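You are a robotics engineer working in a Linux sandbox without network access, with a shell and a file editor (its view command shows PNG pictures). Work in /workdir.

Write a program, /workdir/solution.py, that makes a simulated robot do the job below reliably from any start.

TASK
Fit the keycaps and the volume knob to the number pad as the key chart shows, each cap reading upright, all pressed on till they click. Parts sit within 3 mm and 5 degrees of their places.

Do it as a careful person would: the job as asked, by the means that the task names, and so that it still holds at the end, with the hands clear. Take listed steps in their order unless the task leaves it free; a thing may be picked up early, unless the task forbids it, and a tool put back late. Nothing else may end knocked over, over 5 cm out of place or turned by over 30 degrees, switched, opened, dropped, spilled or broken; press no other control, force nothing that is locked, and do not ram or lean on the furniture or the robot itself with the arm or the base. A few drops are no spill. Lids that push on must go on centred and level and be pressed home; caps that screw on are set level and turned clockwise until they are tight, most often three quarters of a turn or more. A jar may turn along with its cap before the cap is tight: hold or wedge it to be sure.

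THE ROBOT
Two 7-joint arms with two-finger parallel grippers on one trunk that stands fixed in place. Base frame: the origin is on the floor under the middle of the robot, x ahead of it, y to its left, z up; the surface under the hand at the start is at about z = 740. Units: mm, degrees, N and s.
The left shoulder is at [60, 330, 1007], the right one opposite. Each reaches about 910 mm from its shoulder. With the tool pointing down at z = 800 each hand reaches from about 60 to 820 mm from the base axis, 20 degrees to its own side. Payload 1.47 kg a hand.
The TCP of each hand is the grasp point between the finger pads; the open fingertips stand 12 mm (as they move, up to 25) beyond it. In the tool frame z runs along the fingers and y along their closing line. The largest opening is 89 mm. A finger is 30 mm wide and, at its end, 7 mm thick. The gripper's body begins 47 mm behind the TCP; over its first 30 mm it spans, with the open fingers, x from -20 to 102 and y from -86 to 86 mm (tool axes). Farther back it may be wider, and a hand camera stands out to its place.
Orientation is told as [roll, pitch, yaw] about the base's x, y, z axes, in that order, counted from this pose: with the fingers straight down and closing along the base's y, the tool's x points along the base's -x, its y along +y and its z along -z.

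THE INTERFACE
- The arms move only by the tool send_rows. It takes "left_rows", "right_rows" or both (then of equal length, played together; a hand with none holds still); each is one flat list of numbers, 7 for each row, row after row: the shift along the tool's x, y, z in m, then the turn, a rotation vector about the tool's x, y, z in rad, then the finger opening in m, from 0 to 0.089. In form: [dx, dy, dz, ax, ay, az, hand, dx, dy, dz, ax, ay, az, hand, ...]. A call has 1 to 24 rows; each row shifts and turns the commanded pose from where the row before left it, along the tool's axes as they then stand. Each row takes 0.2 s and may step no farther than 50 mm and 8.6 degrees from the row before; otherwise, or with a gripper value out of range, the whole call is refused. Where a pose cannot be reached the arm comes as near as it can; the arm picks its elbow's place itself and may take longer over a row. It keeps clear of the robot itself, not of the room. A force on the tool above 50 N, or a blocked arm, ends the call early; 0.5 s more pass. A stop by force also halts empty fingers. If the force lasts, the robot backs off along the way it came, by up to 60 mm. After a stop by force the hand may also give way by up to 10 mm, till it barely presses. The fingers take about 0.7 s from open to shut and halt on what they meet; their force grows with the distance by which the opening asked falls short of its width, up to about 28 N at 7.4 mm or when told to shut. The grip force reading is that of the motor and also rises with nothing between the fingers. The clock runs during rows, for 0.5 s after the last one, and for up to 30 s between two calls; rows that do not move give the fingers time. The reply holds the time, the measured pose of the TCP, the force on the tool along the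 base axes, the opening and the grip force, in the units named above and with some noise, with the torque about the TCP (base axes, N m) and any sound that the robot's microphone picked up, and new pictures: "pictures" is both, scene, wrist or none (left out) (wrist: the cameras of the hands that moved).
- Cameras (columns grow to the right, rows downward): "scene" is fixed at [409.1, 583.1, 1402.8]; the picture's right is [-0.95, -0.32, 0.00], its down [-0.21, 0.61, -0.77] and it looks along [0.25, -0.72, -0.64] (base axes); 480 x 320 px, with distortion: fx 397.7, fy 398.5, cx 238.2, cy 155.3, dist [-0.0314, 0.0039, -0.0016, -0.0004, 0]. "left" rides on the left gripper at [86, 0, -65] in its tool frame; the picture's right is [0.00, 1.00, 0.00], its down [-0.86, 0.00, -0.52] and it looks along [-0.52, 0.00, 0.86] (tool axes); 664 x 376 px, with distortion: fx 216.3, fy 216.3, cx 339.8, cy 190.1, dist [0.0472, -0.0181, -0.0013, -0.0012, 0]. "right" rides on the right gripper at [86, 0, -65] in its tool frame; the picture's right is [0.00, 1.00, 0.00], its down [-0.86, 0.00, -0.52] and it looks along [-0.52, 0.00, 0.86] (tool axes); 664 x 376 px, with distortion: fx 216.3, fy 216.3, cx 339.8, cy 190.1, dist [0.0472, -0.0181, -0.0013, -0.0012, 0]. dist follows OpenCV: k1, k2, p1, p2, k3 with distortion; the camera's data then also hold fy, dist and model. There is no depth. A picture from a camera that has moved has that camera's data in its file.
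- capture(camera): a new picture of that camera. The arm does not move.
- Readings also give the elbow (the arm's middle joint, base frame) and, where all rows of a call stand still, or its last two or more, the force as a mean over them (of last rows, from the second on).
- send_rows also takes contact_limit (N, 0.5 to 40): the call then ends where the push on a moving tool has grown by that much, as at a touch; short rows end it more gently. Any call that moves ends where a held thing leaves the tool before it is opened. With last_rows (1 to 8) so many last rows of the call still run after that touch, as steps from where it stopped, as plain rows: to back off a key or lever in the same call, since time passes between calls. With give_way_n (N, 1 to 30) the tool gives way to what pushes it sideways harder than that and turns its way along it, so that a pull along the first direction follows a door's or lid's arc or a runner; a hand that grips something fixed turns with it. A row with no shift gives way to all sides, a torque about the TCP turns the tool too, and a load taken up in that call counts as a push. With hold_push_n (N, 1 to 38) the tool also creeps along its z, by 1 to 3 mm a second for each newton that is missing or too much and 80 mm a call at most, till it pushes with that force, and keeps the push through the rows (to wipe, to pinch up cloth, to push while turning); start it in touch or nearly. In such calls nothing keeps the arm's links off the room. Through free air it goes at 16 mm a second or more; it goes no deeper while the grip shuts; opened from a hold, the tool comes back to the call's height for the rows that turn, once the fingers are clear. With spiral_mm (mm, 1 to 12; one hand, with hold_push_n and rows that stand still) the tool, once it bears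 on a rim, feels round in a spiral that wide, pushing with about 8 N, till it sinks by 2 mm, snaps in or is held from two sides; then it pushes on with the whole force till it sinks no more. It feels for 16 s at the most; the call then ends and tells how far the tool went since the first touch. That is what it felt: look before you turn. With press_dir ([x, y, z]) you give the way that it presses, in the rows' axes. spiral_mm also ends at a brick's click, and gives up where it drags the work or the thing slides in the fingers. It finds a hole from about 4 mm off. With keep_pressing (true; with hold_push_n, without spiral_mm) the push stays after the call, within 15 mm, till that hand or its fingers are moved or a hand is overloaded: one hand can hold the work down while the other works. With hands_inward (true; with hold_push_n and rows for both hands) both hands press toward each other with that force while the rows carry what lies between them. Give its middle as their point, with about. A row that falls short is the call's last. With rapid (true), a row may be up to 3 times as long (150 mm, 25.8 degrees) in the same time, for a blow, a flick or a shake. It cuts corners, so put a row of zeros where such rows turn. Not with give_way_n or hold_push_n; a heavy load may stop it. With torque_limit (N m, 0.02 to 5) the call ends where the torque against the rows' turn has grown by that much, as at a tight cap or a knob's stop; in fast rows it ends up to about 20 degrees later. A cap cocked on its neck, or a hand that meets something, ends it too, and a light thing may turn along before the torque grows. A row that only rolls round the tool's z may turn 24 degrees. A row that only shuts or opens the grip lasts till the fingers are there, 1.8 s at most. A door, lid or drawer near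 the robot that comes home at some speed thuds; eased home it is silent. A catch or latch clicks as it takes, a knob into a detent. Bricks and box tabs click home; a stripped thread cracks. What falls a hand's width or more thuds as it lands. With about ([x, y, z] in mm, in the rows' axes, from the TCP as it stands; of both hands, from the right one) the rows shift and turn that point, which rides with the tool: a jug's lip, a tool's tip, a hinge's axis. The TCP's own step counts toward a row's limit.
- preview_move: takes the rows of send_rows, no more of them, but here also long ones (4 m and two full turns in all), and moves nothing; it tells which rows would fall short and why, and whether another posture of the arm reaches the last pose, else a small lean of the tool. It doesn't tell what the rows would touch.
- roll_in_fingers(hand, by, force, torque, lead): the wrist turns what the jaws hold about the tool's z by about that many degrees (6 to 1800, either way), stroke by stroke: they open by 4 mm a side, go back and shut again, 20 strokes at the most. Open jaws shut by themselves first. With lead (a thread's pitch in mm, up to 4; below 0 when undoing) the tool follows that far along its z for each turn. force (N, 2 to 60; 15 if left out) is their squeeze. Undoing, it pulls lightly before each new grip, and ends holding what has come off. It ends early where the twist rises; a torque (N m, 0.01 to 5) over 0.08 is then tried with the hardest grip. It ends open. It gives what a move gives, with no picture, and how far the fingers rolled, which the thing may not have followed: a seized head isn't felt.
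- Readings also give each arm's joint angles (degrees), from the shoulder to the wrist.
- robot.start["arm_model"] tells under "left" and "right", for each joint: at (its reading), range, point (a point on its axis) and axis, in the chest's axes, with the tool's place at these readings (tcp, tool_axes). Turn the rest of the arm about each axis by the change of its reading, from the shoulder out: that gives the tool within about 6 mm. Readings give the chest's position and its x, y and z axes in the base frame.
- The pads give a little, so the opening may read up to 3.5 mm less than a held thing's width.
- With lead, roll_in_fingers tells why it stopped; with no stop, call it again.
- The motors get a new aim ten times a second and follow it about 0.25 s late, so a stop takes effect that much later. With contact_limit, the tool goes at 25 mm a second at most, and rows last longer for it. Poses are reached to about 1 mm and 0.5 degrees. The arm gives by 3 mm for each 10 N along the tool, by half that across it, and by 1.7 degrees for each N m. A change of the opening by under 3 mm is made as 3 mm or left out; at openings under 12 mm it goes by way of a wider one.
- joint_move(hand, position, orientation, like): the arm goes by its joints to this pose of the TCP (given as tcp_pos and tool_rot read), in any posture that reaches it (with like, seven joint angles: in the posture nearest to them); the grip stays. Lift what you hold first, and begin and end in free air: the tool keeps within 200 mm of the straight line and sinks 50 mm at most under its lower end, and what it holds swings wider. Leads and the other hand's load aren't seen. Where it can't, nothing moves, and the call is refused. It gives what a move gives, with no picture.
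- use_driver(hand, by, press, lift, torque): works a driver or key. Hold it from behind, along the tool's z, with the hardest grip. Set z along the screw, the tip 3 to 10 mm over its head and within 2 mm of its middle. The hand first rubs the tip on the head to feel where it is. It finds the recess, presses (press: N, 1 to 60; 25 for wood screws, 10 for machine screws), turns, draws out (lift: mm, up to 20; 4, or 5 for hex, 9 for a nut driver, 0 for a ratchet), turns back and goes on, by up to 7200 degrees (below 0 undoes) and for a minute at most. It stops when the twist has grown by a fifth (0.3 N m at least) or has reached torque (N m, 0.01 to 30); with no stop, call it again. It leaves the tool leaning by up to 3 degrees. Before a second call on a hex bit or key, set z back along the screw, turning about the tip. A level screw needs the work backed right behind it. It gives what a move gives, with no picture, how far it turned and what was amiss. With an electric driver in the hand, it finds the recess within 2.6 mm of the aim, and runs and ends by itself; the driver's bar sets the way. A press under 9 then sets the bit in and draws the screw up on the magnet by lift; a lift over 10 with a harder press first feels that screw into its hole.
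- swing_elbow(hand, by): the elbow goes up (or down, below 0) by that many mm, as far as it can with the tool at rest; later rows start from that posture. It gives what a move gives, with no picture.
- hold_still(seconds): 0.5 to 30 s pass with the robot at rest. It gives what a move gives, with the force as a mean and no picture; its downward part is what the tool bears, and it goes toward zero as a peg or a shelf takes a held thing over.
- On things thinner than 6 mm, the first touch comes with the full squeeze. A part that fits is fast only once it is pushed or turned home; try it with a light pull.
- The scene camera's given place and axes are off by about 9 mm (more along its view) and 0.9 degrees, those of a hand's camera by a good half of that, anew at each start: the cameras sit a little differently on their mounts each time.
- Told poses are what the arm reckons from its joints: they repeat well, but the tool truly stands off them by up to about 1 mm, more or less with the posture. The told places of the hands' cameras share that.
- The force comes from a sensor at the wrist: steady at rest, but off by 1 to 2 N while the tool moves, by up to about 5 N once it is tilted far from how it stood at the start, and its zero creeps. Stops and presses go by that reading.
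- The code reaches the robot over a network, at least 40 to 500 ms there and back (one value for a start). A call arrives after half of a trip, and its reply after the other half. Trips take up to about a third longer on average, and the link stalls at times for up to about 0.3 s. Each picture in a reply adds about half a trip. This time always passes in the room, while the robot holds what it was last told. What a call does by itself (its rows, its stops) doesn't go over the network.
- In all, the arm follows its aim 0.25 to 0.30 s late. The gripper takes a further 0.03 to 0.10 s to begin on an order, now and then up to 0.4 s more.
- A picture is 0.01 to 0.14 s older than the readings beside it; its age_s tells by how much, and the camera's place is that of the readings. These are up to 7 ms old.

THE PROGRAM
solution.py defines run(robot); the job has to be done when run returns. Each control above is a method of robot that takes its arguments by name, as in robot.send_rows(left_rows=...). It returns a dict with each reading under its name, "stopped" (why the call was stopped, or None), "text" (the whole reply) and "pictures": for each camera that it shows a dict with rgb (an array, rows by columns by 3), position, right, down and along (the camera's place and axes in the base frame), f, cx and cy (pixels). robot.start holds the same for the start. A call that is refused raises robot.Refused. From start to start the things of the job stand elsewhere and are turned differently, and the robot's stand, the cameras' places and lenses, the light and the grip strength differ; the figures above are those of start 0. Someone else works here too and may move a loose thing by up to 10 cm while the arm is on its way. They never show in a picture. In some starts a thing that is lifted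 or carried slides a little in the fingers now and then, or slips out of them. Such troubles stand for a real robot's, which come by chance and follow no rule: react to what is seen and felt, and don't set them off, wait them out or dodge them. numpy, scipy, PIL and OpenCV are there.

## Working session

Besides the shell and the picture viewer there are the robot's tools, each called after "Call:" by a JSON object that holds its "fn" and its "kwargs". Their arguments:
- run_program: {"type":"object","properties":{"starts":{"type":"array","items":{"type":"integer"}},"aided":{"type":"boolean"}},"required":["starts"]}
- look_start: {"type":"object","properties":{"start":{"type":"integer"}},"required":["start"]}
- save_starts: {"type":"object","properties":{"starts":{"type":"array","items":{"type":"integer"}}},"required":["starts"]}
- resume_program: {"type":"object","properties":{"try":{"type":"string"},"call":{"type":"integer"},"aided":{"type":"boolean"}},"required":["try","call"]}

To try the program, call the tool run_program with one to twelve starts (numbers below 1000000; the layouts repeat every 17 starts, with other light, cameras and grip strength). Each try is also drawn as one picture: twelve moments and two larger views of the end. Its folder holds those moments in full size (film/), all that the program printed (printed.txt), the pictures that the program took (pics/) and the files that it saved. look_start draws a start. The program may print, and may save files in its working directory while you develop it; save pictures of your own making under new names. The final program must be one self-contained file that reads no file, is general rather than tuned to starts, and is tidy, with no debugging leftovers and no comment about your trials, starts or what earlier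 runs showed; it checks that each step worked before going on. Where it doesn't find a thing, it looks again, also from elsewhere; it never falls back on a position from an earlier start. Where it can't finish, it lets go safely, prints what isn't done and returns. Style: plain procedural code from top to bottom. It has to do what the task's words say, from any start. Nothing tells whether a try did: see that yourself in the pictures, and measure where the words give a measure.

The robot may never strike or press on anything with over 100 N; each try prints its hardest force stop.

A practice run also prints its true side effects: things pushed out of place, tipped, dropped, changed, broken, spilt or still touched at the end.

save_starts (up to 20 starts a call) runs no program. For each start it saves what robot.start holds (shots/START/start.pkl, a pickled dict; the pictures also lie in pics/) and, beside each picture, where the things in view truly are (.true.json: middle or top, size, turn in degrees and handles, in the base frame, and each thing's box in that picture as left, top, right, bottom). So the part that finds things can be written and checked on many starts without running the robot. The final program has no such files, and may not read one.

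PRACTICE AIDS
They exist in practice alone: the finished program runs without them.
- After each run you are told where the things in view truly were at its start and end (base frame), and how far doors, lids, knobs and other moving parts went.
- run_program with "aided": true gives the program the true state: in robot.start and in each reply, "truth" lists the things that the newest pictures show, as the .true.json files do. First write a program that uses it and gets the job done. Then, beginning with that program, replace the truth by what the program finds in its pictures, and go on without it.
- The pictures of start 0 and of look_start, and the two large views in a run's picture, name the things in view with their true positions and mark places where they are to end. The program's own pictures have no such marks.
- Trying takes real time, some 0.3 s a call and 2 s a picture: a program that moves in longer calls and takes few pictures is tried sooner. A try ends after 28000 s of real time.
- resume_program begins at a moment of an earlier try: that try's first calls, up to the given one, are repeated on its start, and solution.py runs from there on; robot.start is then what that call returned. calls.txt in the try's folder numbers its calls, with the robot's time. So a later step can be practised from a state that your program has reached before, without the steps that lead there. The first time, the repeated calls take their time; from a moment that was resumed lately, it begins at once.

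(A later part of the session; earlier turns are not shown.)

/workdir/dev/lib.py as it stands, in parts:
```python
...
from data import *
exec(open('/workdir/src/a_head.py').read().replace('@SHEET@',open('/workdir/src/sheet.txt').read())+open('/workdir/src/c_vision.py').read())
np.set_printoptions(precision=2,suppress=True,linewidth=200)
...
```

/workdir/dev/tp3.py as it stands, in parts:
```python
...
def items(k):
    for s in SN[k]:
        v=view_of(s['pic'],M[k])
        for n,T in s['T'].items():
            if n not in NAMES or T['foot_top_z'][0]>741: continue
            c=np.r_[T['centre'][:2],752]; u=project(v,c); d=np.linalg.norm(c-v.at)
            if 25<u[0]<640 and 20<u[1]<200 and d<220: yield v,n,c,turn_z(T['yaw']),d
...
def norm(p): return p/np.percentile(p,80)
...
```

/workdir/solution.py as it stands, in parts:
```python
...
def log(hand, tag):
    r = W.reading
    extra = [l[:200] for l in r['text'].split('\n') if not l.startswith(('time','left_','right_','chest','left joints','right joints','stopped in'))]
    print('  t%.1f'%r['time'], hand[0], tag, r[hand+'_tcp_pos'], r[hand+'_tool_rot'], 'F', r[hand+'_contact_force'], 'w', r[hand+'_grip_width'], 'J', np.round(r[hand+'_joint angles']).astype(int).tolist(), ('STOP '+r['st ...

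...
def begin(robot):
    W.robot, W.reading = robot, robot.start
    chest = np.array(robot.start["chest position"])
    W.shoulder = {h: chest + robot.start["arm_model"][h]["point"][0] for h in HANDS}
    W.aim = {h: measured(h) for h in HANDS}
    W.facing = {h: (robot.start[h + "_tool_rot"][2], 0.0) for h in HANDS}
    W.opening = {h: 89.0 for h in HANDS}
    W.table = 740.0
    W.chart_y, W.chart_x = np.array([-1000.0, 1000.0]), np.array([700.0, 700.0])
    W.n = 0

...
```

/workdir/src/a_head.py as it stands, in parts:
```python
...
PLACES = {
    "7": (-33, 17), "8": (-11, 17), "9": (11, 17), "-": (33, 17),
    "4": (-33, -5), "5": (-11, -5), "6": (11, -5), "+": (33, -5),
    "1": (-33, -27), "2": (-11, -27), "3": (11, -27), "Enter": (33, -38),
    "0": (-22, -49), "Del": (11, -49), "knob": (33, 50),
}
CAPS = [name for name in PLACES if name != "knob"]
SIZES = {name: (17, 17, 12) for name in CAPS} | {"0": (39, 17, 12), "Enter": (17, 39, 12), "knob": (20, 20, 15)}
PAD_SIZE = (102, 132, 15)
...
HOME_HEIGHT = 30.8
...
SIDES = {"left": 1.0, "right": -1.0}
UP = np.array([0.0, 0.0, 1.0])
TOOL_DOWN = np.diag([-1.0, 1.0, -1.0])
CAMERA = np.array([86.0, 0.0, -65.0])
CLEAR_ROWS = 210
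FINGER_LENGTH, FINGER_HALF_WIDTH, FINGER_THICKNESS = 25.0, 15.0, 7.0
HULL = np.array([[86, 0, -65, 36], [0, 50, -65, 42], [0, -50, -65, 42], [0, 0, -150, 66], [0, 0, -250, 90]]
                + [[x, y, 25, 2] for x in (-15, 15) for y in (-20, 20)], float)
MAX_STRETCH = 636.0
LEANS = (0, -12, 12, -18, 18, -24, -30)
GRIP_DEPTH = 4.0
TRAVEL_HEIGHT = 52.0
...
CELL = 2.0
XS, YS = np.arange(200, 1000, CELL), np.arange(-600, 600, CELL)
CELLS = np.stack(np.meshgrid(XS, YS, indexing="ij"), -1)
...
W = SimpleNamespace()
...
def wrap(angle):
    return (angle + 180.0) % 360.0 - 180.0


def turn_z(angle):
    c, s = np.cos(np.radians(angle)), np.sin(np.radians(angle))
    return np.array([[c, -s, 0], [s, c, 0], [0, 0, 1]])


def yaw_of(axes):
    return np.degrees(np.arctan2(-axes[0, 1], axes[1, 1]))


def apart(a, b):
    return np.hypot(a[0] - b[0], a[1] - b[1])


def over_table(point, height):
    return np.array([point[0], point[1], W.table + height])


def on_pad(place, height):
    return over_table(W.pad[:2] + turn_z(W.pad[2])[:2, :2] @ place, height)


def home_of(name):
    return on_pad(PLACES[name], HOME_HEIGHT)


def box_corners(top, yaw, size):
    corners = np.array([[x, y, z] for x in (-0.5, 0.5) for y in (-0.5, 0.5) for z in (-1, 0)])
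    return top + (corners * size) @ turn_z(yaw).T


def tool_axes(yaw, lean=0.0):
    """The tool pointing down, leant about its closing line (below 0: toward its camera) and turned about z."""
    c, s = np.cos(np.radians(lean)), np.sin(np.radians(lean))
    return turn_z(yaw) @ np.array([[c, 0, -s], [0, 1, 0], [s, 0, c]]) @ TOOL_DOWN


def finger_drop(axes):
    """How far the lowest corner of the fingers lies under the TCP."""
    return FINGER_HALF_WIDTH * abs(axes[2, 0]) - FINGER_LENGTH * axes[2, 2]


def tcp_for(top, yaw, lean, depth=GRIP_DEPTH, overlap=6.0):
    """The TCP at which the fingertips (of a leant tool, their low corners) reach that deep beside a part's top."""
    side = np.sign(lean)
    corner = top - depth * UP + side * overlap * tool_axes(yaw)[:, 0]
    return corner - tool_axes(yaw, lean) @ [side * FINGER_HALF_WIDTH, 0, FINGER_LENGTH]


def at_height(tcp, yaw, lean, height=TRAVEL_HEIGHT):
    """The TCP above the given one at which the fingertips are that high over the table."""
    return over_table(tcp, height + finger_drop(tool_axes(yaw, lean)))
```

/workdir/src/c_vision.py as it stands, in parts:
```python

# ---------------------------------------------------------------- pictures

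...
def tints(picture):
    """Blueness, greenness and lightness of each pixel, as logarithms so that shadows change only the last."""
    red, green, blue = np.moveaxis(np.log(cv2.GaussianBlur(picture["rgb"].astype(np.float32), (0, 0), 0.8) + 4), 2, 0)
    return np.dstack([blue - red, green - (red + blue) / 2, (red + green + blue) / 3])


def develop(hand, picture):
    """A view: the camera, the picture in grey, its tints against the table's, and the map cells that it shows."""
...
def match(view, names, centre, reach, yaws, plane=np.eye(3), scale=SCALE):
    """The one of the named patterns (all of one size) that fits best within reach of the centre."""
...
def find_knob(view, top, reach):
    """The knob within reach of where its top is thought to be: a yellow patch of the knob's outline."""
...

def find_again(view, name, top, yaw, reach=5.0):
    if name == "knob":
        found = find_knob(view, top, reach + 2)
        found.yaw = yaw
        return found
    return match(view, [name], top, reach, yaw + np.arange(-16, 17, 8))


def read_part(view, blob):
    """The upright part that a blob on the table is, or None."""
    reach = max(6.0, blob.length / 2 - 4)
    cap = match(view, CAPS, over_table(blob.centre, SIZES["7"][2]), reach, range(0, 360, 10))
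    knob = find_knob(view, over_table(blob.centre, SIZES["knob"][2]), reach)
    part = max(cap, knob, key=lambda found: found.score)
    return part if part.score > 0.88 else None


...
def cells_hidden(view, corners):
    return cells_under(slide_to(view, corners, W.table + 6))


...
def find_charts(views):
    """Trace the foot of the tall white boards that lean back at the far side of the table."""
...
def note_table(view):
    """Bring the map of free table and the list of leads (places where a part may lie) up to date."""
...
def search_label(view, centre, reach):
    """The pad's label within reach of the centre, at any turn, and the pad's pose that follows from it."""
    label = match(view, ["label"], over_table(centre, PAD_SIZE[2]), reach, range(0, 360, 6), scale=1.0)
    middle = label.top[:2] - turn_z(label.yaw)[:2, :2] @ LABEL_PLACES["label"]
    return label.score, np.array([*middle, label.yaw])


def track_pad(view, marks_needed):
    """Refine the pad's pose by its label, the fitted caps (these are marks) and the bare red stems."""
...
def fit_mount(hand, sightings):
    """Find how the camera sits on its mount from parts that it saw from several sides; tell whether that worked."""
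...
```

```bash
cd /workdir; cat > src/b_motion.py <<'EOF'

# ---------------------------------------------------------------- reach

def bearing(hand, tcp, axes):
    """The direction from the shoulder to the wrist."""
    way = tcp - 247.0 * axes[:, 2] - W.shoulder[hand]
    return np.degrees(np.arctan2(way[1], way[0]))


def stretch(hand, tcp, axes):
    """How far the upper arm and the forearm have to span."""
    flange = tcp - 247.0 * axes[:, 2]
    back = W.shoulder[hand] - flange
    back -= (back @ axes[:, 2]) * axes[:, 2]
    return np.linalg.norm(flange + 76.0 * back / np.linalg.norm(back) - W.shoulder[hand])


def chart_gap(tcp, axes):
    """The room between the hand and the charts, which lean back from their foot."""
    centres = tcp + HULL[:, :3] @ axes.T
    ahead = 0.89 * (W.chart_foot + 0.5 * (centres[:, 2:] - W.table) - centres[:, :1])
    return np.min(np.hypot(np.maximum(ahead, 0), YS - centres[:, 1:2]) - HULL[:, 3:])


def reachable(hand, tcp, yaw, lean):
    axes = tool_axes(yaw, lean)
    wrist_can_roll = abs(wrap(yaw - bearing(hand, tcp, axes))) > 8
    return wrist_can_roll and stretch(hand, tcp, axes) < MAX_STRETCH and chart_gap(tcp, axes) > 0


def can_work(hand, top, yaw, lean):
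    tcp = tcp_for(top, yaw, lean)
    return reachable(hand, tcp, yaw, lean) and reachable(hand, at_height(tcp, yaw, lean), yaw, lean)


# ---------------------------------------------------------------- motion

def measured(hand):
    turn = Rotation.from_euler("xyz", W.reading[hand + "_tool_rot"], degrees=True)
    return np.array(W.reading[hand + "_tcp_pos"], float), turn.as_matrix() @ TOOL_DOWN


def force(hand):
    return np.array(W.reading[hand + "_contact_force"], float)


def adopt_pose(hand):
    tcp, axes = W.aim[hand] = measured(hand)
    yaw = yaw_of(axes)
    W.facing[hand] = (yaw, np.degrees(np.arcsin(axes[:, 2] @ turn_z(yaw)[:, 0])))


def rows_along(hand, poses, split=True):
    tcp, axes = W.aim[hand]
    rows = []
    for next_tcp, next_axes in poses:
        turn = Rotation.from_matrix(axes.T @ next_axes).as_rotvec()
        length = max(np.linalg.norm(next_tcp - tcp) / 48, np.degrees(np.linalg.norm(turn)) / 8.4)
        count = int(length) + 1 if split else 1
        for _ in range(count):
            rows += [*(axes.T @ (next_tcp - tcp) / count / 1000), *(turn / count), W.opening[hand] / 1000]
            axes = axes @ Rotation.from_rotvec(turn / count).as_matrix()
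        tcp, axes = next_tcp, next_axes
    return [float(value) for value in rows]


def send(hand, poses, **options):
    """Move through the poses. Return False if a touch that was asked for ended the move; raise at other stops."""
    rows, start = rows_along(hand, poses), W.aim[hand][0]
    for first in range(0, len(rows), 7 * 24):
        W.reading = W.robot.send_rows(**{hand + "_rows": rows[first:first + 7 * 24]}, pictures="none", **options)
        text, stopped = W.reading["text"], W.reading["stopped"]
        W.clicked |= "snap" in text
        if stopped and "contact_limit" in options and "left the tool" not in text and "out of reach" not in text:
            way = poses[-1][0] - start
            W.aim[hand] = (start + way * ((measured(hand)[0] - start) @ way) / (way @ way), poses[-1][1])
            return False
        if stopped or "out of reach" in text:
            adopt_pose(hand)
            raise RuntimeError(f"the {hand} hand was stopped: {stopped or 'out of reach'}")
    W.aim[hand] = poses[-1]
    return True


def straight(hand, tcp, step, rest=0, **options):
    start, axes = W.aim[hand][0], tool_axes(*W.facing[hand])
    count = int(np.linalg.norm(tcp - start) / step) + 1
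    poses = [(start + (tcp - start) * i / count, axes) for i in range(1, count + 1)]
    return send(hand, poses + poses[-1:] * rest, **options)


def grip(hand, opening):
    W.opening[hand] = opening
    send(hand, [W.aim[hand]] * 3)
    return W.reading[hand + "_grip_width"]


def lift(hand, height=TRAVEL_HEIGHT):
    tcp = at_height(W.aim[hand][0], *W.facing[hand], height)
    if tcp[2] > W.aim[hand][0][2] + 2:
        straight(hand, tcp, 10)


def route(hand, tcp, turn, lean):
    """Poses along a straight line, eased at its ends and drawn in where the charts or the arm's reach demand it."""
    start, (first_yaw, first_lean) = W.aim[hand][0], W.facing[hand]
    count = int(1.4 * max(np.linalg.norm(tcp - start) / 45, np.hypot(turn, lean - first_lean) / 8)) + 2
    poses = []
    for i in range(1, count + 1):
        share = (1 - np.cos(np.pi * i / count)) / 4 + i / count / 2
        at, axes = start + (tcp - start) * share, tool_axes(first_yaw + turn * share, first_lean + (lean - first_lean) * share)
        while i < count and chart_gap(at, axes) < 0:
            at = at - [2, 0, 0]
        if i < count:
            inward = (W.shoulder[hand] - at) * [1, 1, 0]
            at = at + inward / np.linalg.norm(inward) * max(0.0, stretch(hand, at, axes) - MAX_STRETCH)
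        poses.append((at, axes))
    return poses


def glide(hand, tcp, yaw, lean):
    """Go to a pose by rows, turning whichever way the wrist can. Return False if there is no such way."""
    swing = wrap(bearing(hand, tcp, tool_axes(yaw, lean)) - bearing(hand, *W.aim[hand]))
    options = []
    for turn in wrap(yaw - W.facing[hand][0]) + np.array([0, -360, 360]):
        roll = abs(W.reading[hand + "_joint angles"][6] + SIDES[hand] * (turn - swing))
        if abs(turn) < 370 and roll < 215:
            options.append((abs(turn) + 20 * max(0, roll - 175), turn))
    for _, turn in sorted(options):
        poses = route(hand, tcp, turn, lean)
        samples = [poses[i] for i in np.unique(np.linspace(0, len(poses) - 1, 20).round().astype(int))]
        if "short" not in W.robot.preview_move(**{hand + "_rows": rows_along(hand, samples, split=False)})["text"]:
            send(hand, poses + poses[-1:] * 2)
            true_tcp, true_axes = measured(hand)
            drift = Rotation.from_matrix(poses[-1][1].T @ true_axes).as_rotvec()
            W.aim[hand] = ((tcp + true_tcp) / 2, poses[-1][1] @ Rotation.from_rotvec(0.4 * drift).as_matrix())
            W.facing[hand] = (yaw, lean)
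            return True
    return False


def straighten_arm(hand, tcp, yaw):
    """Go by the joints into the plain posture, elbow up and pointing toward the given pose."""
    here = W.aim[hand][0]
    glide(hand, np.array([min(here[0], 620.0), here[1], max(here[2], W.table + 160)]), *W.facing[hand])
    way = bearing(hand, tcp, tool_axes(yaw))
    at = over_table(W.shoulder[hand] + turn_z(way) @ [540, 0, 0], 170)
    roll = np.clip((yaw - way) % 360, 30, 330)
    span, upper_arm, forearm = stretch(hand, at, tool_axes(yaw)), 298.0, 351.0
    rise = np.degrees(np.arcsin((at[2] + 247.0 - W.shoulder[hand][2]) / span))
    shoulder = 80 - rise - np.degrees(np.arccos((upper_arm ** 2 + span ** 2 - forearm ** 2) / (2 * upper_arm * span)))
    elbow = 203 - np.degrees(np.arccos((upper_arm ** 2 + forearm ** 2 - span ** 2) / (2 * upper_arm * forearm)))
    like = [-SIDES[hand] * way, shoulder, 0, elbow, 0, 180 - shoulder - elbow, SIDES[hand] * (roll - 180)]
    W.reading = W.robot.joint_move(hand=hand, position=at.tolist(), orientation=[0.0, 0.0, float(wrap(way + roll))],
                                   like=[float(angle) for angle in like])
    adopt_pose(hand)


def travel(hand, tcp, yaw, lean=0.0, opening=None):
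    """Rise clear of the table's things and go to a pose above them."""
    lift(hand)
    if opening is not None:
        W.opening[hand] = opening
    twisted = abs(W.reading[hand + "_joint angles"][2]) > 65 and stretch(hand, tcp, tool_axes(yaw, lean)) > 450
    if (twisted and not W.held) or not glide(hand, tcp, yaw, lean):
        straighten_arm(hand, tcp, yaw)
        if not glide(hand, tcp, yaw, lean):
            raise RuntimeError(f"the {hand} hand finds no way to {tcp.round()}")


def park(hand):
    lift(hand, 70)
    travel(hand, over_table((450, SIDES[hand] * 520), 210), SIDES[hand] * 90)

EOF
cat > src/d_job.py <<'EOF'

# ---------------------------------------------------------------- looking

def capture(hand):
    return W.robot.capture(camera=hand)["pictures"][hand]


def look(hand):
    view = develop(hand, capture(hand))
    note_table(view)
    return view


def viewpoint(hand, point, height, yaw, tilt, side=0.0):
    """The reachable pose nearest to the wanted one that has the point in clear view, or None.

    The line of sight is to stand at tilt to the fingers, and side (a tangent) to the picture's middle.
    """
    options = []
    for lean in (0, -15, -30):
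        for turn in range(-180, 180, 15):
            axes = tool_axes(yaw + turn, lean)
            for angle in (tilt, 5, 30):
                sight = axes @ [-np.tan(np.radians(angle)), side, 1]
                tcp = point - axes @ CAMERA
                tcp = tcp + sight * (W.table + height + finger_drop(axes) - tcp[2]) / sight[2]
                options.append((abs(turn) / 12 + abs(lean) / 2 + abs(angle - tilt) / 2, len(options), tcp, yaw + turn, lean))
    return next((option[2:] for option in sorted(options) if reachable(hand, *option[2:])), None)


def look_at(hand, point, height=TRAVEL_HEIGHT, yaw=None, tilt=15.0, side=0.0):
    pose = viewpoint(hand, point, height, W.facing[hand][0] if yaw is None else yaw, tilt, side)
    if pose is None:
        raise RuntimeError(f"the {hand} hand cannot look at {point.round()}")
    travel(hand, *pose)
    return look(hand)


def survey():
    """Sweep the table with both cameras for the pad, the charts and the parts; each time from another place."""
    x = (590, 520, 630, 450)[W.surveys % 4]
    W.surveys += 1
    views = []
    for hand, side in SIDES.items():
        change_to(hand)
        pictures = []
        for y in (386, 226, 66):
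            travel(hand, over_table((x, side * y), 190), side * 90)
            pictures.append(capture(hand))
        W.table_blue.setdefault(hand, np.percentile([tints(picture)[:CLEAR_ROWS, :, 0] for picture in pictures], 85))
        views += [develop(hand, picture) for picture in pictures]
    labels = [search_label(view, CELLS[view.seen].mean(axis=0), 230) for view in views]
    score, pad = max(labels, key=lambda label: label[0])
    if score > 0.85:
        W.pad = pad
    if W.pad is None:
        raise RuntimeError("the pad is not in view")
    if not W.charts_traced:
        find_charts(views)
        W.charts_traced = True
    W.leads, W.dead_ends = [], []
    for view in views:
        note_table(view)


def find_pad(hand):
    """Look at the whole pad; where it is not as thought, look round for it."""
    for height, turn in ((95, 0), (170, 0), (95, 60), (170, 150), (95, 90)):
        view = look_at(hand, on_pad((0, 5), PAD_SIZE[2]), height, W.facing[hand][0] + turn, tilt=18)
        if height < 100 and track_pad(view, 1):
            return view
        score, pad = search_label(view, W.pad, 180)
        if score > 0.87:
            near = apart(pad, W.pad) < 20
            W.pad = pad
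            if height < 100 and near and track_pad(view, 1):
                return view
    W.leads = []
    raise RuntimeError("the pad is not where it was")


def free_spot(near, room=42.0):
    """The place nearest to the given one that has that much bare table all round."""
    clearance = ndimage.distance_transform_edt(W.free & (CELLS[..., 0] < W.chart_foot - 40)) * CELL
    cost = np.linalg.norm(CELLS - near[:2], axis=-1) + 50 * np.maximum(0, room - clearance)
    return CELLS.reshape(-1, 2)[cost.argmin()]


def mark_taken(spot):
    W.free[np.linalg.norm(CELLS - spot[:2], axis=-1) < 20] = False


# ---------------------------------------------------------------- getting a hand ready

def change_to(hand):
    if W.hand not in (None, hand):
        park(W.hand)
    W.hand, W.table = hand, W.levels.get(hand, W.table)


def feel_table(hand):
    """Touch the bare table lightly to learn its height as this arm reckons it."""
    yaw = SIDES[hand] * 90
    spot = free_spot(np.array([520, SIDES[hand] * 130]))
    tcp = tcp_for(over_table(spot, 0), yaw, 0, depth=0)
    travel(hand, at_height(tcp, yaw, 0), yaw, opening=0.0)
    touched = not straight(hand, tcp + UP * 9, 5, contact_limit=4) or not straight(hand, tcp - UP * 9, 1, contact_limit=2)
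    level = measured(hand)[0][2] - FINGER_LENGTH
    lift(hand)
    if not touched or abs(level - W.table) > 8:
        mark_taken(spot)
        raise RuntimeError("the table's height is not as expected")
    W.table = W.levels[hand] = level


def calibrate(hand):
    """Look at some parts from all sides to learn how the camera sits on its mount."""
    if not W.leads:
        raise RuntimeError("there is no part to calibrate on")
    handy = sorted(W.leads, key=lambda lead: apart(lead, (500, SIDES[hand] * 160)))
    W.setbacks[hand] = W.setbacks.get(hand, -1) + 1
    point = over_table(handy[W.setbacks[hand] % len(handy)], SIZES["7"][2])
    way = bearing(hand, point, TOOL_DOWN)
    W.opening[hand] = 40.0
    sightings = []
    for turn, height, tilt, side in ((60, 55, 4, 0), (130, 52, 30, 0), (190, 85, 17, 0.35), (250, 52, 12, -0.35), (310, 75, 27, 0)):
        view = look_at(hand, point, height, way + SIDES[hand] * turn, tilt, side)
        parts = [read_part(view, blob) for blob in view.blobs if apart(blob.centre, view.at) < 140]
        sightings += [(view, part) for part in parts if part]
    if not fit_mount(hand, sightings):
        raise RuntimeError(f"the {hand} camera could not be calibrated")
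    W.calibrated.add(hand)


def use(hand):
    change_to(hand)
    if hand not in W.levels:
        feel_table(hand)
    if hand not in W.calibrated:
        calibrate(hand)


def best_hand(*points):
    """The hand that stretches least to reach all the points; the working hand stays on while it is about as good."""
    def cost(hand):
        spans = [apart(point, W.shoulder[hand]) for point in points]
        return max(*spans, 640) + 10 * max(0, spans[0] - 760) + 15 * (hand != W.hand)

    return min(SIDES, key=cost)


# ---------------------------------------------------------------- taking and putting down

def grip_width(name, turn):
    """A part's width between the fingers, with the tool turned by a number of right angles to it."""
    return SIZES[name][0] if name == "knob" else SIZES[name][1 - turn // 90 % 2] - 1.7


def crowding(clutter, top, yaw, width):
    """How many of the given table cells lie where the open fingers come down."""
    along, across = np.abs((clutter - top[:2]) @ turn_z(yaw)[:2, :2]).T
    return np.sum((along < FINGER_HALF_WIDTH + 1) & (across > width / 2) & (across < width / 2 + FINGER_THICKNESS + 6))


def choose_grasp(part, clutter):
    """The best way to take a part: if there is one, a way that also serves to put it on its place."""
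    options = []
    for hand in SIDES:
        for turn in range(0, 360, 90):
            width = grip_width(part.name, turn)
            for lean in LEANS:
                serves = can_work(hand, home_of(part.name), W.pad[2] + turn, lean)
                for yaw in part.yaw + turn + np.arange(0, 360, 30 if part.name == "knob" else 360):
                    if can_work(hand, part.top, yaw, lean):
                        cost = (abs(lean) + 3 * (lean > 0) + 2 * (hand != W.hand) + 5 * (width > 30) + 36 * (not serves)
                                + (abs(wrap(yaw - W.facing[hand][0])) + abs(wrap(W.pad[2] + turn - yaw))) / 200
                                + crowding(clutter, part.top, yaw, width) + 8 * W.setbacks.get((part.name, hand, turn), 0))
                        options.append(SimpleNamespace(name=part.name, hand=hand, turn=turn, yaw=yaw, lean=lean,
                                                       width=width, serves=serves, cost=cost))
    if not options:
        raise RuntimeError(f"no hand reaches the {part.name}")
    return min(options, key=lambda grasp: grasp.cost)


def read_again(view, name, top, yaw, reach=6.0):
    """The part near where it is thought to be, if no other legend or turn of it fits as well; else None."""
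    if name == "knob":
        found = find_knob(view, top, reach + 2)
        found.yaw = yaw
        return found if found.score > 0.8 else None
    found = match(view, CAPS, top, reach, yaw + np.arange(0, 360, 90))
    return found if found.name == name and found.score > 0.87 and abs(wrap(found.yaw - yaw)) < 7 else None


def close_on(grasp, top):
    """Come down on a part, shut the fingers on it and lift it."""
    hand, tcp = grasp.hand, tcp_for(top, grasp.yaw, grasp.lean)
    straight(hand, tcp + UP * 22, 12)
    if not straight(hand, tcp, 4, rest=1, contact_limit=4):
        raise RuntimeError(f"the fingers met something on the way down to the {grasp.name}")
    width = grip(hand, 0.0)
    if abs(width - grasp.width) > 2.5:
        grip(hand, max(width, grasp.width) + 9)
        raise RuntimeError(f"the fingers did not get a proper hold of the {grasp.name}")
    W.held = grasp
    lift(hand)


def pick(grasp, part):
    hand = grasp.hand
    use(hand)
    top = over_table(part.top, part.height)
    travel(hand, at_height(tcp_for(top, grasp.yaw, grasp.lean), grasp.yaw, grasp.lean, part.height + 40),
           grasp.yaw, grasp.lean, grasp.width + 9)
    found = read_again(look(hand), part.name, top, part.yaw)
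    if not found:
        raise RuntimeError(f"the {part.name} is no longer where it was")
    key = (part.name, hand, grasp.turn)
    W.setbacks[key] = W.setbacks.get(key, 0) + 1
    close_on(grasp, found.top)
    W.leads = [lead for lead in W.leads if apart(lead, top) > 14]


def check_hold():
    if W.reading[W.hand + "_grip_width"] < 8:
        raise RuntimeError(f"the {W.held.name} has slipped out of the fingers")


def let_go(hand):
    grip(hand, W.reading[hand + "_grip_width"] + 6)
    W.held = None
    lift(hand)


def set_down(near):
    """Stand the held part on the bare table."""
    grasp, hand = W.held, W.hand
    top = over_table(free_spot(near), SIZES[grasp.name][2])
    yaws = sorted(W.facing[hand][0] + np.arange(-180, 180, 10), key=lambda yaw: abs(yaw - W.facing[hand][0]))
    yaw = next((yaw for yaw in yaws if can_work(hand, top, yaw, grasp.lean)), None)
    mark_taken(top)
    if yaw is None:
        raise RuntimeError(f"the {grasp.name} cannot be put down at {top.round()}")
    tcp = tcp_for(top, yaw, grasp.lean)
    travel(hand, at_height(tcp, yaw, grasp.lean), yaw, grasp.lean)
    if straight(hand, tcp + UP * 8, 5, contact_limit=4):
        straight(hand, tcp - UP * 2.5, 1.5, contact_limit=3)
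    check_hold()
    if measured(hand)[0][2] > tcp[2] + 8.5:
        raise RuntimeError(f"something is in the way of the {grasp.name}")
    let_go(hand)
    W.leads.append(top[:2])


# ---------------------------------------------------------------- putting on and pressing

def has_slid(view, top):
    """Whether the held part is seen elsewhere in the fingers than where it was taken."""
    grasp = W.held
    if grasp.name == "knob":
        found = find_knob(view, top, 12)
        return found.score > 0.7 and apart(found.top, top) > 2.5
    axes = turn_z(W.facing[W.hand][0] - grasp.turn)
    starts = [top + shift * tool_axes(W.facing[W.hand][0])[:, 0] for shift in (0, -2.5, 2.5, -5, 5)]
    found = max((settle(view, grasp.name, start, axes) for start in starts), key=lambda found: found.score)
    return found.score > 0.75 and apart(found.top, top) > 2.0


def put_on():
    """Lower the held part onto its stem and let it drop the last bit, so that the fingers stay above its neighbours."""
    grasp, hand = W.held, W.hand
    for _ in range(4):
        yaw = W.pad[2] + grasp.turn
        if not can_work(hand, home_of(grasp.name), yaw, grasp.lean):
            return
        over = at_height(tcp_for(home_of(grasp.name), yaw, grasp.lean), yaw, grasp.lean)
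        travel(hand, over, yaw, grasp.lean)
        view = look(hand)
        check_hold()
        if has_slid(view, measured(hand)[0] - tcp_for(np.zeros(3), yaw, grasp.lean)):
            raise RuntimeError(f"the {grasp.name} has slid in the fingers")
        if not track_pad(view, 0):
            find_pad(hand)
            continue
        W.facing[hand] = (W.pad[2] + grasp.turn, grasp.lean)
        tcp = tcp_for(home_of(grasp.name), *W.facing[hand])
        straight(hand, tcp + UP * 13, 6, rest=2)
        touched = not straight(hand, tcp + UP * 5, 1, contact_limit=3)
        check_hold()
        if not touched or measured(hand)[0][2] - tcp[2] < (10 if grasp.name == "knob" else 6):
            W.unpressed.add(grasp.name)
            let_go(hand)
            return


def push_down(hand, tcp):
    """Push straight down, harder step by step, till the part clicks. The aim is led so that the arm's give
    drags nothing sideways."""
    straight(hand, tcp + UP * 8, 8, rest=3)
    unloaded = force(hand)
    if straight(hand, tcp - UP * 3, 1, contact_limit=2) or measured(hand)[0][2] > tcp[2] + 4:
        return
    inward = (W.shoulder[hand] - tcp) * [1, 1, 0]
    inward /= np.linalg.norm(inward)
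    step, depth, push = 2.5, 0.0, np.zeros(3)
    while not W.clicked and push[2] < 37 and depth < 31:
        straight(hand, W.aim[hand][0] + step * (0.33 * inward - UP) + push * [0.4, 0.4, 0], 2.5, rest=2)
        depth, push = depth + step, force(hand) - unloaded
        step = min(np.clip(min(7, 39 - push[2]) * depth / max(push[2], 1), 0.5, 5), 32 - depth)
    straight(hand, tcp + UP * 2, 5, rest=1)


def press(name):
    """Check that a part sits upright on its place, then press it on with the shut fingers."""
    hand = best_hand(home_of(name))
    use(hand)
    view = look_at(hand, on_pad(np.multiply(PLACES[name], 0.6), HOME_HEIGHT), 70)
    if not track_pad(view, 1):
        view = find_pad(hand)
    found = read_again(view, name, home_of(name), W.pad[2])
    if not found or apart(found.top, home_of(name)) > 2.5:
        W.unpressed.remove(name)
        W.lost = (name, home_of(name))
        raise RuntimeError(f"the {name} does not sit on its place")
    tries = W.setbacks[name] = W.setbacks.get(name, -1) + 1
    poses = [(abs(lean) + 3 * (lean > 0) + abs(turn) / 60, W.facing[hand][0] + turn, lean)
             for turn in range(-180, 180, 15) for lean in (-6, 6, *LEANS)]
    poses = (pose[1:] for pose in sorted(poses) if can_work(hand, found.top, *pose[1:]))
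    yaw, lean = next(poses, (None, None))
    if yaw is None:
        raise RuntimeError(f"no hand can press the {name}")
    tcp = tcp_for(found.top + (0, 1.5, -1.5)[tries % 3] * tool_axes(yaw)[:, 0], yaw, lean, depth=0, overlap=0)
    travel(hand, at_height(tcp, yaw, lean), yaw, lean, opening=0.0)
    W.clicked = False
    try:
        push_down(hand, tcp)
    finally:
        if W.clicked:
            W.unpressed.remove(name)
            W.fitted.add(name)
    lift(hand)


# ---------------------------------------------------------------- the job

def follow_lead():
    """Look at the nearest place where a part may lie, and take what is there to the pad or toward it."""
    here = W.aim[W.hand][0]
    lead = min(W.leads, key=lambda lead: apart(lead, here) + 1000 * (best_hand(lead, W.pad) != W.hand))
    hand = best_hand(lead, W.pad)
    try:
        use(hand)
        if not W.pad_seen:
            W.pad_seen = True
        view = look_at(hand, over_table(lead, 6))
    finally:
        W.leads = [other for other in W.leads if apart(other, lead) > 14]
    blob = min(view.blobs, key=lambda blob: apart(blob.centre, lead), default=None)
    if blob is None or apart(blob.centre, lead) > 25:
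        return
    part = read_part(view, blob)
    if not part or part.name in W.fitted:
        W.dead_ends.append(blob.centre)
        raise RuntimeError(f"nothing to read at {blob.centre.round()}")
    part.height = SIZES[part.name][2]
    own = cells_hidden(view, box_corners(part.top, part.yaw, np.add(SIZES[part.name], (5, 5, 0))))
    W.leads.append(blob.centre)
    grasp = choose_grasp(part, CELLS[view.filled & ~own])
    pick(grasp, part)
    if grasp.serves:
        put_on()
    else:
        set_down(np.array([470.0, 0.0]))


def next_step():
    if W.held and W.reading[W.hand + "_grip_width"] < 8:
        W.lost, W.held = (W.held.name, W.aim[W.hand][0]), None
    if W.held:
        set_down(W.aim[W.hand][0] + 0.15 * (W.shoulder[W.hand] - W.aim[W.hand][0]))
    elif W.lost:
        name, point = W.lost
        W.lost = None
        W.opening[W.hand] = 40.0
        look_at(W.hand, over_table(point, 6), 110)
    elif W.unpressed:
        press(min(W.unpressed))
    elif W.leads:
        follow_lead()
    else:
        survey()


def begin(robot):
    W.robot, W.reading = robot, robot.start
    chest = np.array(robot.start["chest position"])
    W.shoulder = {hand: chest + robot.start["arm_model"][hand]["point"][0] for hand in SIDES}
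    W.aim, W.facing, W.opening = {}, {}, {hand: 89.0 for hand in SIDES}
    for hand in SIDES:
        adopt_pose(hand)
    W.hand, W.held, W.lost, W.clicked = None, None, None, False
    W.table, W.levels, W.table_blue = 740.0, {}, {}
    W.mount, W.calibrated = {hand: np.zeros(6) for hand in SIDES}, set()
    W.chart_foot, W.charts_traced = np.full(len(YS), 700.0), False
    W.free, W.leads, W.dead_ends, W.surveys = np.zeros(CELLS.shape[:2], bool), [], [], 0
    W.pad, W.fitted, W.unpressed, W.setbacks = None, set(), set(), {}
    W.pad_seen = False


def run(robot):
    begin(robot)
    W.hand = "right"
    for _ in range(90):
        if len(W.fitted) == len(PLACES) or (W.surveys > 3 and not W.leads):
            break
        try:
            next_step()
        except (RuntimeError, robot.Refused) as trouble:
            print("Trying again:", trouble)
    park(W.hand)
    missing = [name for name in PLACES if name not in W.fitted]
    print("Not done: " + ", ".join(missing) if missing else "All parts are on and have clicked.")
EOF
cat > src/z_dev.py <<'EOF'


# ================= development block (not in the final file) =================
import pickle as _pickle, traceback as _tb, time as _time
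_LOG = open('log.txt', 'w'); _D = SimpleNamespace(n=0, T={}, depth=0)
_NM = dict(zip(PLACES, 'seven eight nine minus four five six plus one two three enter zero point volume'.split()))
np.set_printoptions(precision=1, suppress=True, linewidth=200)
def _log(*a):
    print('%6.1f' % W.reading['time'] if hasattr(W, 'reading') else '', '  ' * _D.depth, *a, file=_LOG); _LOG.flush()
def _short(v):
    if isinstance(v, SimpleNamespace): return 'view' if hasattr(v, 'picture') else '<' + ' '.join('%s=%s' % (k, _short(x)) for k, x in vars(v).items()) + '>'
    if isinstance(v, np.ndarray): return str(v) if v.size < 10 else 'arr%d' % len(v)
    if isinstance(v, float): return '%.2f' % v
    if isinstance(v, (list, tuple)): return '(' + ','.join(map(_short, v)) + ')' if len(v) < 6 else 'list%d' % len(v)
    return str(v)
def _truth(name):
    t = _D.T.get(_NM[name]); p = _D.T.get('number')
    if not t or not p: return ''
    d = turn_z(-p['yaw'])[:2, :2] @ (np.array(t['centre'][:2]) - p['centre'][:2]) - PLACES[name]
    return 'TRUE %s c%s yaw%.0f tilt%s z%s off%s dyaw%.0f pad%s %.0f' % (name, t['centre'], t['yaw'], t['tilt'], t['foot_top_z'], d, wrap(t['yaw'] - p['yaw']), p['centre'][:2], p['yaw'])
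def _wrap(name, enter=True):
    f = globals()[name]
    def g(*a, **k):
        if enter: _log('>' + name, *map(_short, a)); _D.depth += 1
        try: r = f(*a, **k)
        except Exception as e:
            if not hasattr(e, 'told'): e.told = 1; _log('!!', repr(e)[:300], '' if isinstance(e, RuntimeError) else _tb.format_exc())
            raise
        finally: _D.depth -= enter
        if r is not None or not enter: _log('=' + name, *([] if enter else map(_short, a[1:])), '->', _short(r))
        if name == 'track_pad': _log('   pad', W.pad)
        if name in ('read_again',): _log('  ', _truth(a[1]))
        if name == 'has_slid': _log('  ', _truth(W.held.name))
        if name == 'fit_mount': _log('   mount', W.mount[a[0]])
        if name == 'feel_table': _log('   level %.2f' % W.table)
        if name == 'survey': _log('   pad', W.pad, 'leads', len(W.leads))
        return r
    globals()[name] = g
for _n in 'survey find_pad feel_table calibrate park straighten_arm pick close_on set_down put_on push_down press follow_lead search_lost right_up inspect'.split():
    if _n in globals(): _wrap(_n)
for _n in 'read_part read_again track_pad has_slid choose_grasp fit_mount search_label'.split(): _wrap(_n, False)
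_settle = settle
def settle(view, name, top, axes):
    r = _settle(view, name, top, axes)
    if _tb.extract_stack(limit=3)[0].name == 'has_slid': _log('     inhand %.2f' % r.score, r.top, 'rise %.1f yaw %.1f' % (r.rise, r.yaw))
    return r
class _Proxy:
    def __init__(s, r): s.r = r; s.start = r.start; s.Refused = r.Refused; s.calls = 0
    def __getattr__(s, m):
        def call(**k):
            r = getattr(s.r, m)(**k); s.calls += 1
            for t in r.get('truth') or []: _D.T[t['name'].split()[0]] = t
            if m == 'capture':
                h = k['camera']; _log('#%d pic %03d' % (s.calls, _D.n))
                _pickle.dump({'pic': r['pictures'][h], 'hand': h, 'last': {a: b for a, b in W.reading.items() if a != 'pictures'}, 'truth': r.get('truth'),
                              'W': {a: b for a, b in vars(W).items() if a not in ('robot', 'reading', 'free')}}, open('snap_%03d.pkl' % _D.n, 'wb')); _D.n += 1
            elif m == 'preview_move':
                if 'short' in r['text']: _log('#%d preview' % s.calls, r['text'][:160].replace('\n', ' '))
            else:
                h = k.get('hand') or ('left' if 'left_rows' in k else 'right')
                extra = [l[:120] for l in r['text'].split('\n') if not l.startswith(('time', 'left_', 'right_', 'chest', 'left joints', 'right joints', 'stopped in', 'truth'))]
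                _log('#%d' % s.calls, h[0], r[h + '_tcp_pos'], r[h + '_tool_rot'], 'F', r[h + '_contact_force'], 'w', r[h + '_grip_width'], 'J', np.round(r[h + '_joint angles']).astype(int).tolist(), ('STOP ' + r['stopped'][:110]) if r['stopped'] else '', extra or '')
            return r
        return call
_run = run
def run(robot):
    _run(_Proxy(robot))
    _log('END', len(W.fitted))
EOF
cat > build.sh <<'EOF'
#!/bin/bash
cd /workdir
python - "$@" <<'PY'
import sys
s=open('src/a_head.py').read().replace('@SHEET@',open('src/sheet.txt').read())
for f in ('b_motion','c_vision','d_job'): s+=open('src/%s.py'%f).read()
for f in sys.argv[1:]: s+=open('src/%s.py'%f).read()
open('solution.py','w').write(s); compile(s,'solution.py','exec'); print(len(s.split('\n')),'lines')
PY
EOF
chmod +x build.sh; python - <<'EOF'
p='/workdir/src/a_head.py'; s=open(p).read()
s=s.replace('''    side = np.sign(lean)
    corner = top - depth * UP + side * overlap * tool_axes(yaw)[:, 0]''','''    side = np.sign(lean)
    corner = top - depth * UP + side * min(overlap, 140 / max(abs(lean), 1)) * tool_axes(yaw)[:, 0]''')
s=s.replace("LEANS = (0, -12, 12, -18, 18, -24, -30)","LEANS = (0, -12, 12, -18, 18, -24, -30, -38, -46)")
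open(p,'w').write(s)
p='/workdir/src/c_vision.py'; s=open(p).read()
a=s.index('def find_again'); b=s.index('def read_part'); s=s[:a]+s[b:]
s=s.replace('''    cap = match(view, CAPS, over_table(blob.centre, SIZES["7"][2]), reach, range(0, 360, 10))
    knob = find_knob(view, over_table(blob.centre, SIZES["knob"][2]), reach)
    part = max(cap, knob, key=lambda found: found.score)
    return part if part.score > 0.88 else None
''','''    knob = find_knob(view, over_table(blob.centre, SIZES["knob"][2]), reach + 4)
    if knob.score > 0.8:
        return knob
    cap = match(view, CAPS, over_table(blob.centre, SIZES["7"][2]), reach, range(0, 360, 10))
    return cap if cap.score > 0.9 else None
''')
open(p,'w').write(s)
EOF
./build.sh z_dev
```

```text
1094 lines
```

```bash
cd /workdir; python - <<'EOF'
p='/workdir/src/d_job.py'; s=open(p).read()
s=s.replace('''        if not W.pad_seen:
            W.pad_seen = True
''','')
s=s.replace('''    elif W.unpressed:
        press(min(W.unpressed))
    elif W.leads:
        follow_lead()
    else:
        survey()
''','''    elif W.unpressed and W.pad_known:
        press(min(W.unpressed))
    elif not W.leads and (W.pad_known or not W.pad_spotted):
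        survey()
    elif W.unready:
        use(W.unready.pop())
    elif not W.pad_known:
        use(best_hand(W.pad))
        find_pad(W.hand)
    else:
        follow_lead()
''')
s=s.replace("    W.pad_seen = False\n","    W.pad_spotted, W.pad_known, W.unready = False, False, list(SIDES)\n")
s=s.replace('''    if score > 0.85:
        W.pad = pad
    if W.pad is None:
        raise RuntimeError("the pad is not in view")
''','''    W.pad_spotted, W.pad_known = score > 0.85, False
    if not W.pad_spotted:
        raise RuntimeError("the pad is not in view")
    W.pad = pad
''')
a=s.index('def find_pad'); b=s.index('def free_spot')
s=s[:a]+'''def find_pad(hand):
    """Look at the whole pad; where it is not as thought, look round for it."""
    W.pad_known = False
    for height, turn in ((95, 0), (170, 0), (95, 60), (170, 150), (95, 90)):
        view = look_at(hand, on_pad((0, 5), PAD_SIZE[2]), height, W.facing[hand][0] + turn, tilt=18)
        W.pad_known = height < 100 and track_pad(view, 1)
        if not W.pad_known:
            score, pad = search_label(view, W.pad, 180)
            if score > 0.87:
                near, W.pad = apart(pad, W.pad) < 30, pad
                W.pad_known = near and height < 100 and track_pad(view, 1)
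        if W.pad_known:
            return view
    W.leads, W.pad_spotted = [], False
    raise RuntimeError("the pad is not where it was")


'''+s[b:]
open(p,'w').write(s)
EOF
./build.sh z_dev
```

```text
1098 lines
```

Call:
{"fn": "run_program", "kwargs": {"starts": [0,21,18], "aided": true}}

```text
start 0: the program ran to its end; ended at 865 s after 552 calls; force stops 0; side effects: none; picture: runs/015_start0/film.png
truly, at the start (base frame, mm): number pad middle [659.0, -25.0, 754.0], turned 83.0 degrees; volume knob middle [585.0, 96.0, 747.0], turned 93.0 degrees; seven keycap middle [502.0, -108.0, 746.0], turned 176.0 degrees; eight keycap middle [672.0, -116.0, 746.0], turned -67.0 degrees; nine keycap middle [634.0, -132.0, 746.0], turned -16.0 degrees; minus keycap middle [656.0, 219.0, 746.0], turned 86.0 degrees; four keycap middle [533.0, 37.0, 746.0], turned 122.0 degrees; five keycap middle [525.0, -20.0, 746.0], turned -153.0 degrees; six keycap middle [436.0, 57.0, 746.0], turned -48.0 degrees; plus keycap middle [734.0, -177.0, 746.0], turned 30.0 degrees; one keycap middle [575.0, -137.0, 746.0], turned -133.0 degrees; two keycap middle [382.0, 77.0, 746.0], turned 124.0 degrees; three keycap middle [664.0, -232.0, 746.0], turned 153.0 degrees; enter keycap middle [564.0, 156.0, 746.0], turned -42.0 degrees; zero keycap middle [459.0, -87.0, 746.0], turned 119.0 degrees; point keycap middle [426.0, -5.0, 746.0], turned 95.0 degrees
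truly, at the end (base frame, mm): number pad middle [659.0, -25.0, 754.0], turned 83.0 degrees; volume knob middle [613.0, 14.0, 764.0], turned 88.0 degrees; seven keycap middle [638.0, -56.0, 765.0], turned 84.0 degrees; eight keycap middle [641.0, -34.0, 765.0], turned 79.0 degrees; nine keycap middle [643.0, -12.0, 765.0], turned 84.0 degrees; minus keycap middle [646.0, 10.0, 765.0], turned 83.0 degrees; four keycap middle [660.0, -59.0, 765.0], turned 81.0 degrees; five keycap middle [663.0, -37.0, 765.0], turned 83.0 degrees; six keycap middle [665.0, -15.0, 765.0], turned 84.0 degrees; plus keycap middle [668.0, 7.0, 765.0], turned 83.0 degrees; one keycap middle [682.0, -61.0, 765.0], turned 83.0 degrees; two keycap middle [684.0, -40.0, 765.0], turned 80.0 degrees; three keycap middle [687.0, -18.0, 765.0], turned 81.0 degrees; enter keycap middle [701.0, 3.0, 765.0], turned 82.0 degrees; zero keycap middle [705.0, -53.0, 765.0], turned 83.0 degrees; point keycap middle [709.0, -20.0, 765.0], turned 83.0 degrees
All parts are on and have clicked.

start 21: the program ran to its end; ended at 987 s after 639 calls; force stops 0; side effects: none; picture: runs/015_start21/film.png
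truly, at the start (base frame, mm): number pad middle [421.0, 269.0, 754.0], turned 5.0 degrees; volume knob middle [523.0, -3.0, 747.0], turned 141.0 degrees; seven keycap middle [587.0, 40.0, 746.0], turned 29.0 degrees; eight keycap middle [644.0, 25.0, 746.0], turned 105.0 degrees; nine keycap middle [644.0, -55.0, 746.0], turned -17.0 degrees; minus keycap middle [692.0, 154.0, 746.0], turned 158.0 degrees; four keycap middle [632.0, 202.0, 746.0], turned 96.0 degrees; five keycap middle [743.0, 171.0, 746.0], turned -92.0 degrees; six keycap middle [542.0, -124.0, 746.0], turned -18.0 degrees; plus keycap middle [726.0, -46.0, 746.0], turned 102.0 degrees; one keycap middle [647.0, -229.0, 746.0], turned -11.0 degrees; two keycap middle [542.0, 111.0, 746.0], turned -69.0 degrees; three keycap middle [597.0, -80.0, 746.0], turned -71.0 degrees; enter keycap middle [647.0, 99.0, 746.0], turned 81.0 degrees; zero keycap middle [487.0, -156.0, 746.0], turned 53.0 degrees; point keycap middle [453.0, 94.0, 746.0], turned 133.0 degrees
truly, at the end (base frame, mm): number pad middle [421.0, 269.0, 754.0], turned 5.0 degrees; volume knob middle [450.0, 322.0, 764.0], turned 137.0 degrees; seven keycap middle [387.0, 283.0, 765.0], turned 7.0 degrees; eight keycap middle [408.0, 285.0, 765.0], turned 2.0 degrees; nine keycap middle [430.0, 287.0, 765.0], turned 8.0 degrees; minus keycap middle [452.0, 289.0, 765.0], turned 2.0 degrees; four keycap middle [388.0, 261.0, 765.0], turned 2.0 degrees; five keycap middle [410.0, 263.0, 765.0], turned 4.0 degrees; six keycap middle [432.0, 265.0, 765.0], turned 4.0 degrees; plus keycap middle [454.0, 267.0, 765.0], turned 5.0 degrees; one keycap middle [390.0, 239.0, 765.0], turned 7.0 degrees; two keycap middle [412.0,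 241.0, 765.0], turned 7.0 degrees; three keycap middle [434.0, 243.0, 765.0], turned -1.0 degrees; enter keycap middle [457.0, 234.0, 765.0], turned 5.0 degrees; zero keycap middle [403.0, 218.0, 765.0], turned 5.0 degrees; point keycap middle [436.0, 221.0, 765.0], turned 3.0 degrees
Trying again: the Del has slid in the fingers
Trying again: the left hand was stopped: stopped in row 9 (left hand): the held thing left the tool; the commanded pose is now the measured one
Trying again: the 8 has slid in the fingers
Trying again: the 5 has slid in the fingers
Trying again: the 3 has slid in the fingers
All parts are on and have clicked.

start 18: the program ran to its end; ended at 1140 s after 718 calls; force stops 0; side effects: none; picture: runs/015_start18/film.png
truly, at the start (base frame, mm): number pad middle [715.0, 48.0, 754.0], turned 42.0 degrees; volume knob middle [490.0, -46.0, 747.0], turned -154.0 degrees; seven keycap middle [583.0, -28.0, 746.0], turned -144.0 degrees; eight keycap middle [728.0, 279.0, 746.0], turned 93.0 degrees; nine keycap middle [535.0, 151.0, 746.0], turned -36.0 degrees; minus keycap middle [552.0, 28.0, 746.0], turned -127.0 degrees; four keycap middle [553.0, 95.0, 746.0], turned -127.0 degrees; five keycap middle [617.0, 212.0, 746.0], turned -48.0 degrees; six keycap middle [764.0, 171.0, 746.0], turned -161.0 degrees; plus keycap middle [715.0, 199.0, 746.0], turned -7.0 degrees; one keycap middle [741.0, -149.0, 746.0], turned 79.0 degrees; two keycap middle [580.0, 147.0, 746.0], turned 13.0 degrees; three keycap middle [513.0, 38.0, 746.0], turned -168.0 degrees; enter keycap middle [665.0, -115.0, 746.0], turned -41.0 degrees; zero keycap middle [446.0, 210.0, 746.0], turned 3.0 degrees; point keycap middle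 [569.0, 200.0, 746.0], turned -120.0 degrees
truly, at the end (base frame, mm): number pad middle [716.0, 48.0, 754.0], turned 43.0 degrees; volume knob middle [706.0, 107.0, 764.0], turned -177.0 degrees; seven keycap middle [680.0, 38.0, 765.0], turned 38.0 degrees; eight keycap middle [696.0, 53.0, 765.0], turned 42.0 degrees; nine keycap middle [712.0, 68.0, 765.0], turned 41.0 degrees; minus keycap middle [730.0, 84.0, 767.0], turned 43.0 degrees; four keycap middle [695.0, 22.0, 765.0], turned 38.0 degrees; five keycap middle [711.0, 37.0, 765.0], turned 41.0 degrees; six keycap middle [727.0, 52.0, 765.0], turned 43.0 degrees; plus keycap middle [743.0, 67.0, 765.0], turned 42.0 degrees; one keycap middle [710.0, 6.0, 765.0], turned 43.0 degrees; two keycap middle [726.0, 21.0, 765.0], turned 43.0 degrees; three keycap middle [742.0, 36.0, 765.0], turned 43.0 degrees; enter keycap middle [766.0, 42.0, 765.0], turned 43.0 degrees; zero keycap middle [733.0, -3.0, 765.0], turned 43.0 degrees; point keycap middle [757.0, 19.0, 765.0], turned 44.0 degrees
Trying again: the - does not sit on its place
Trying again: the 4 has slid in the fingers
Trying again: the 3 has slid in the fingers
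Trying again: the Del has slid in the fingers
Trying again: the 6 has slid in the fingers
Not done: -
```

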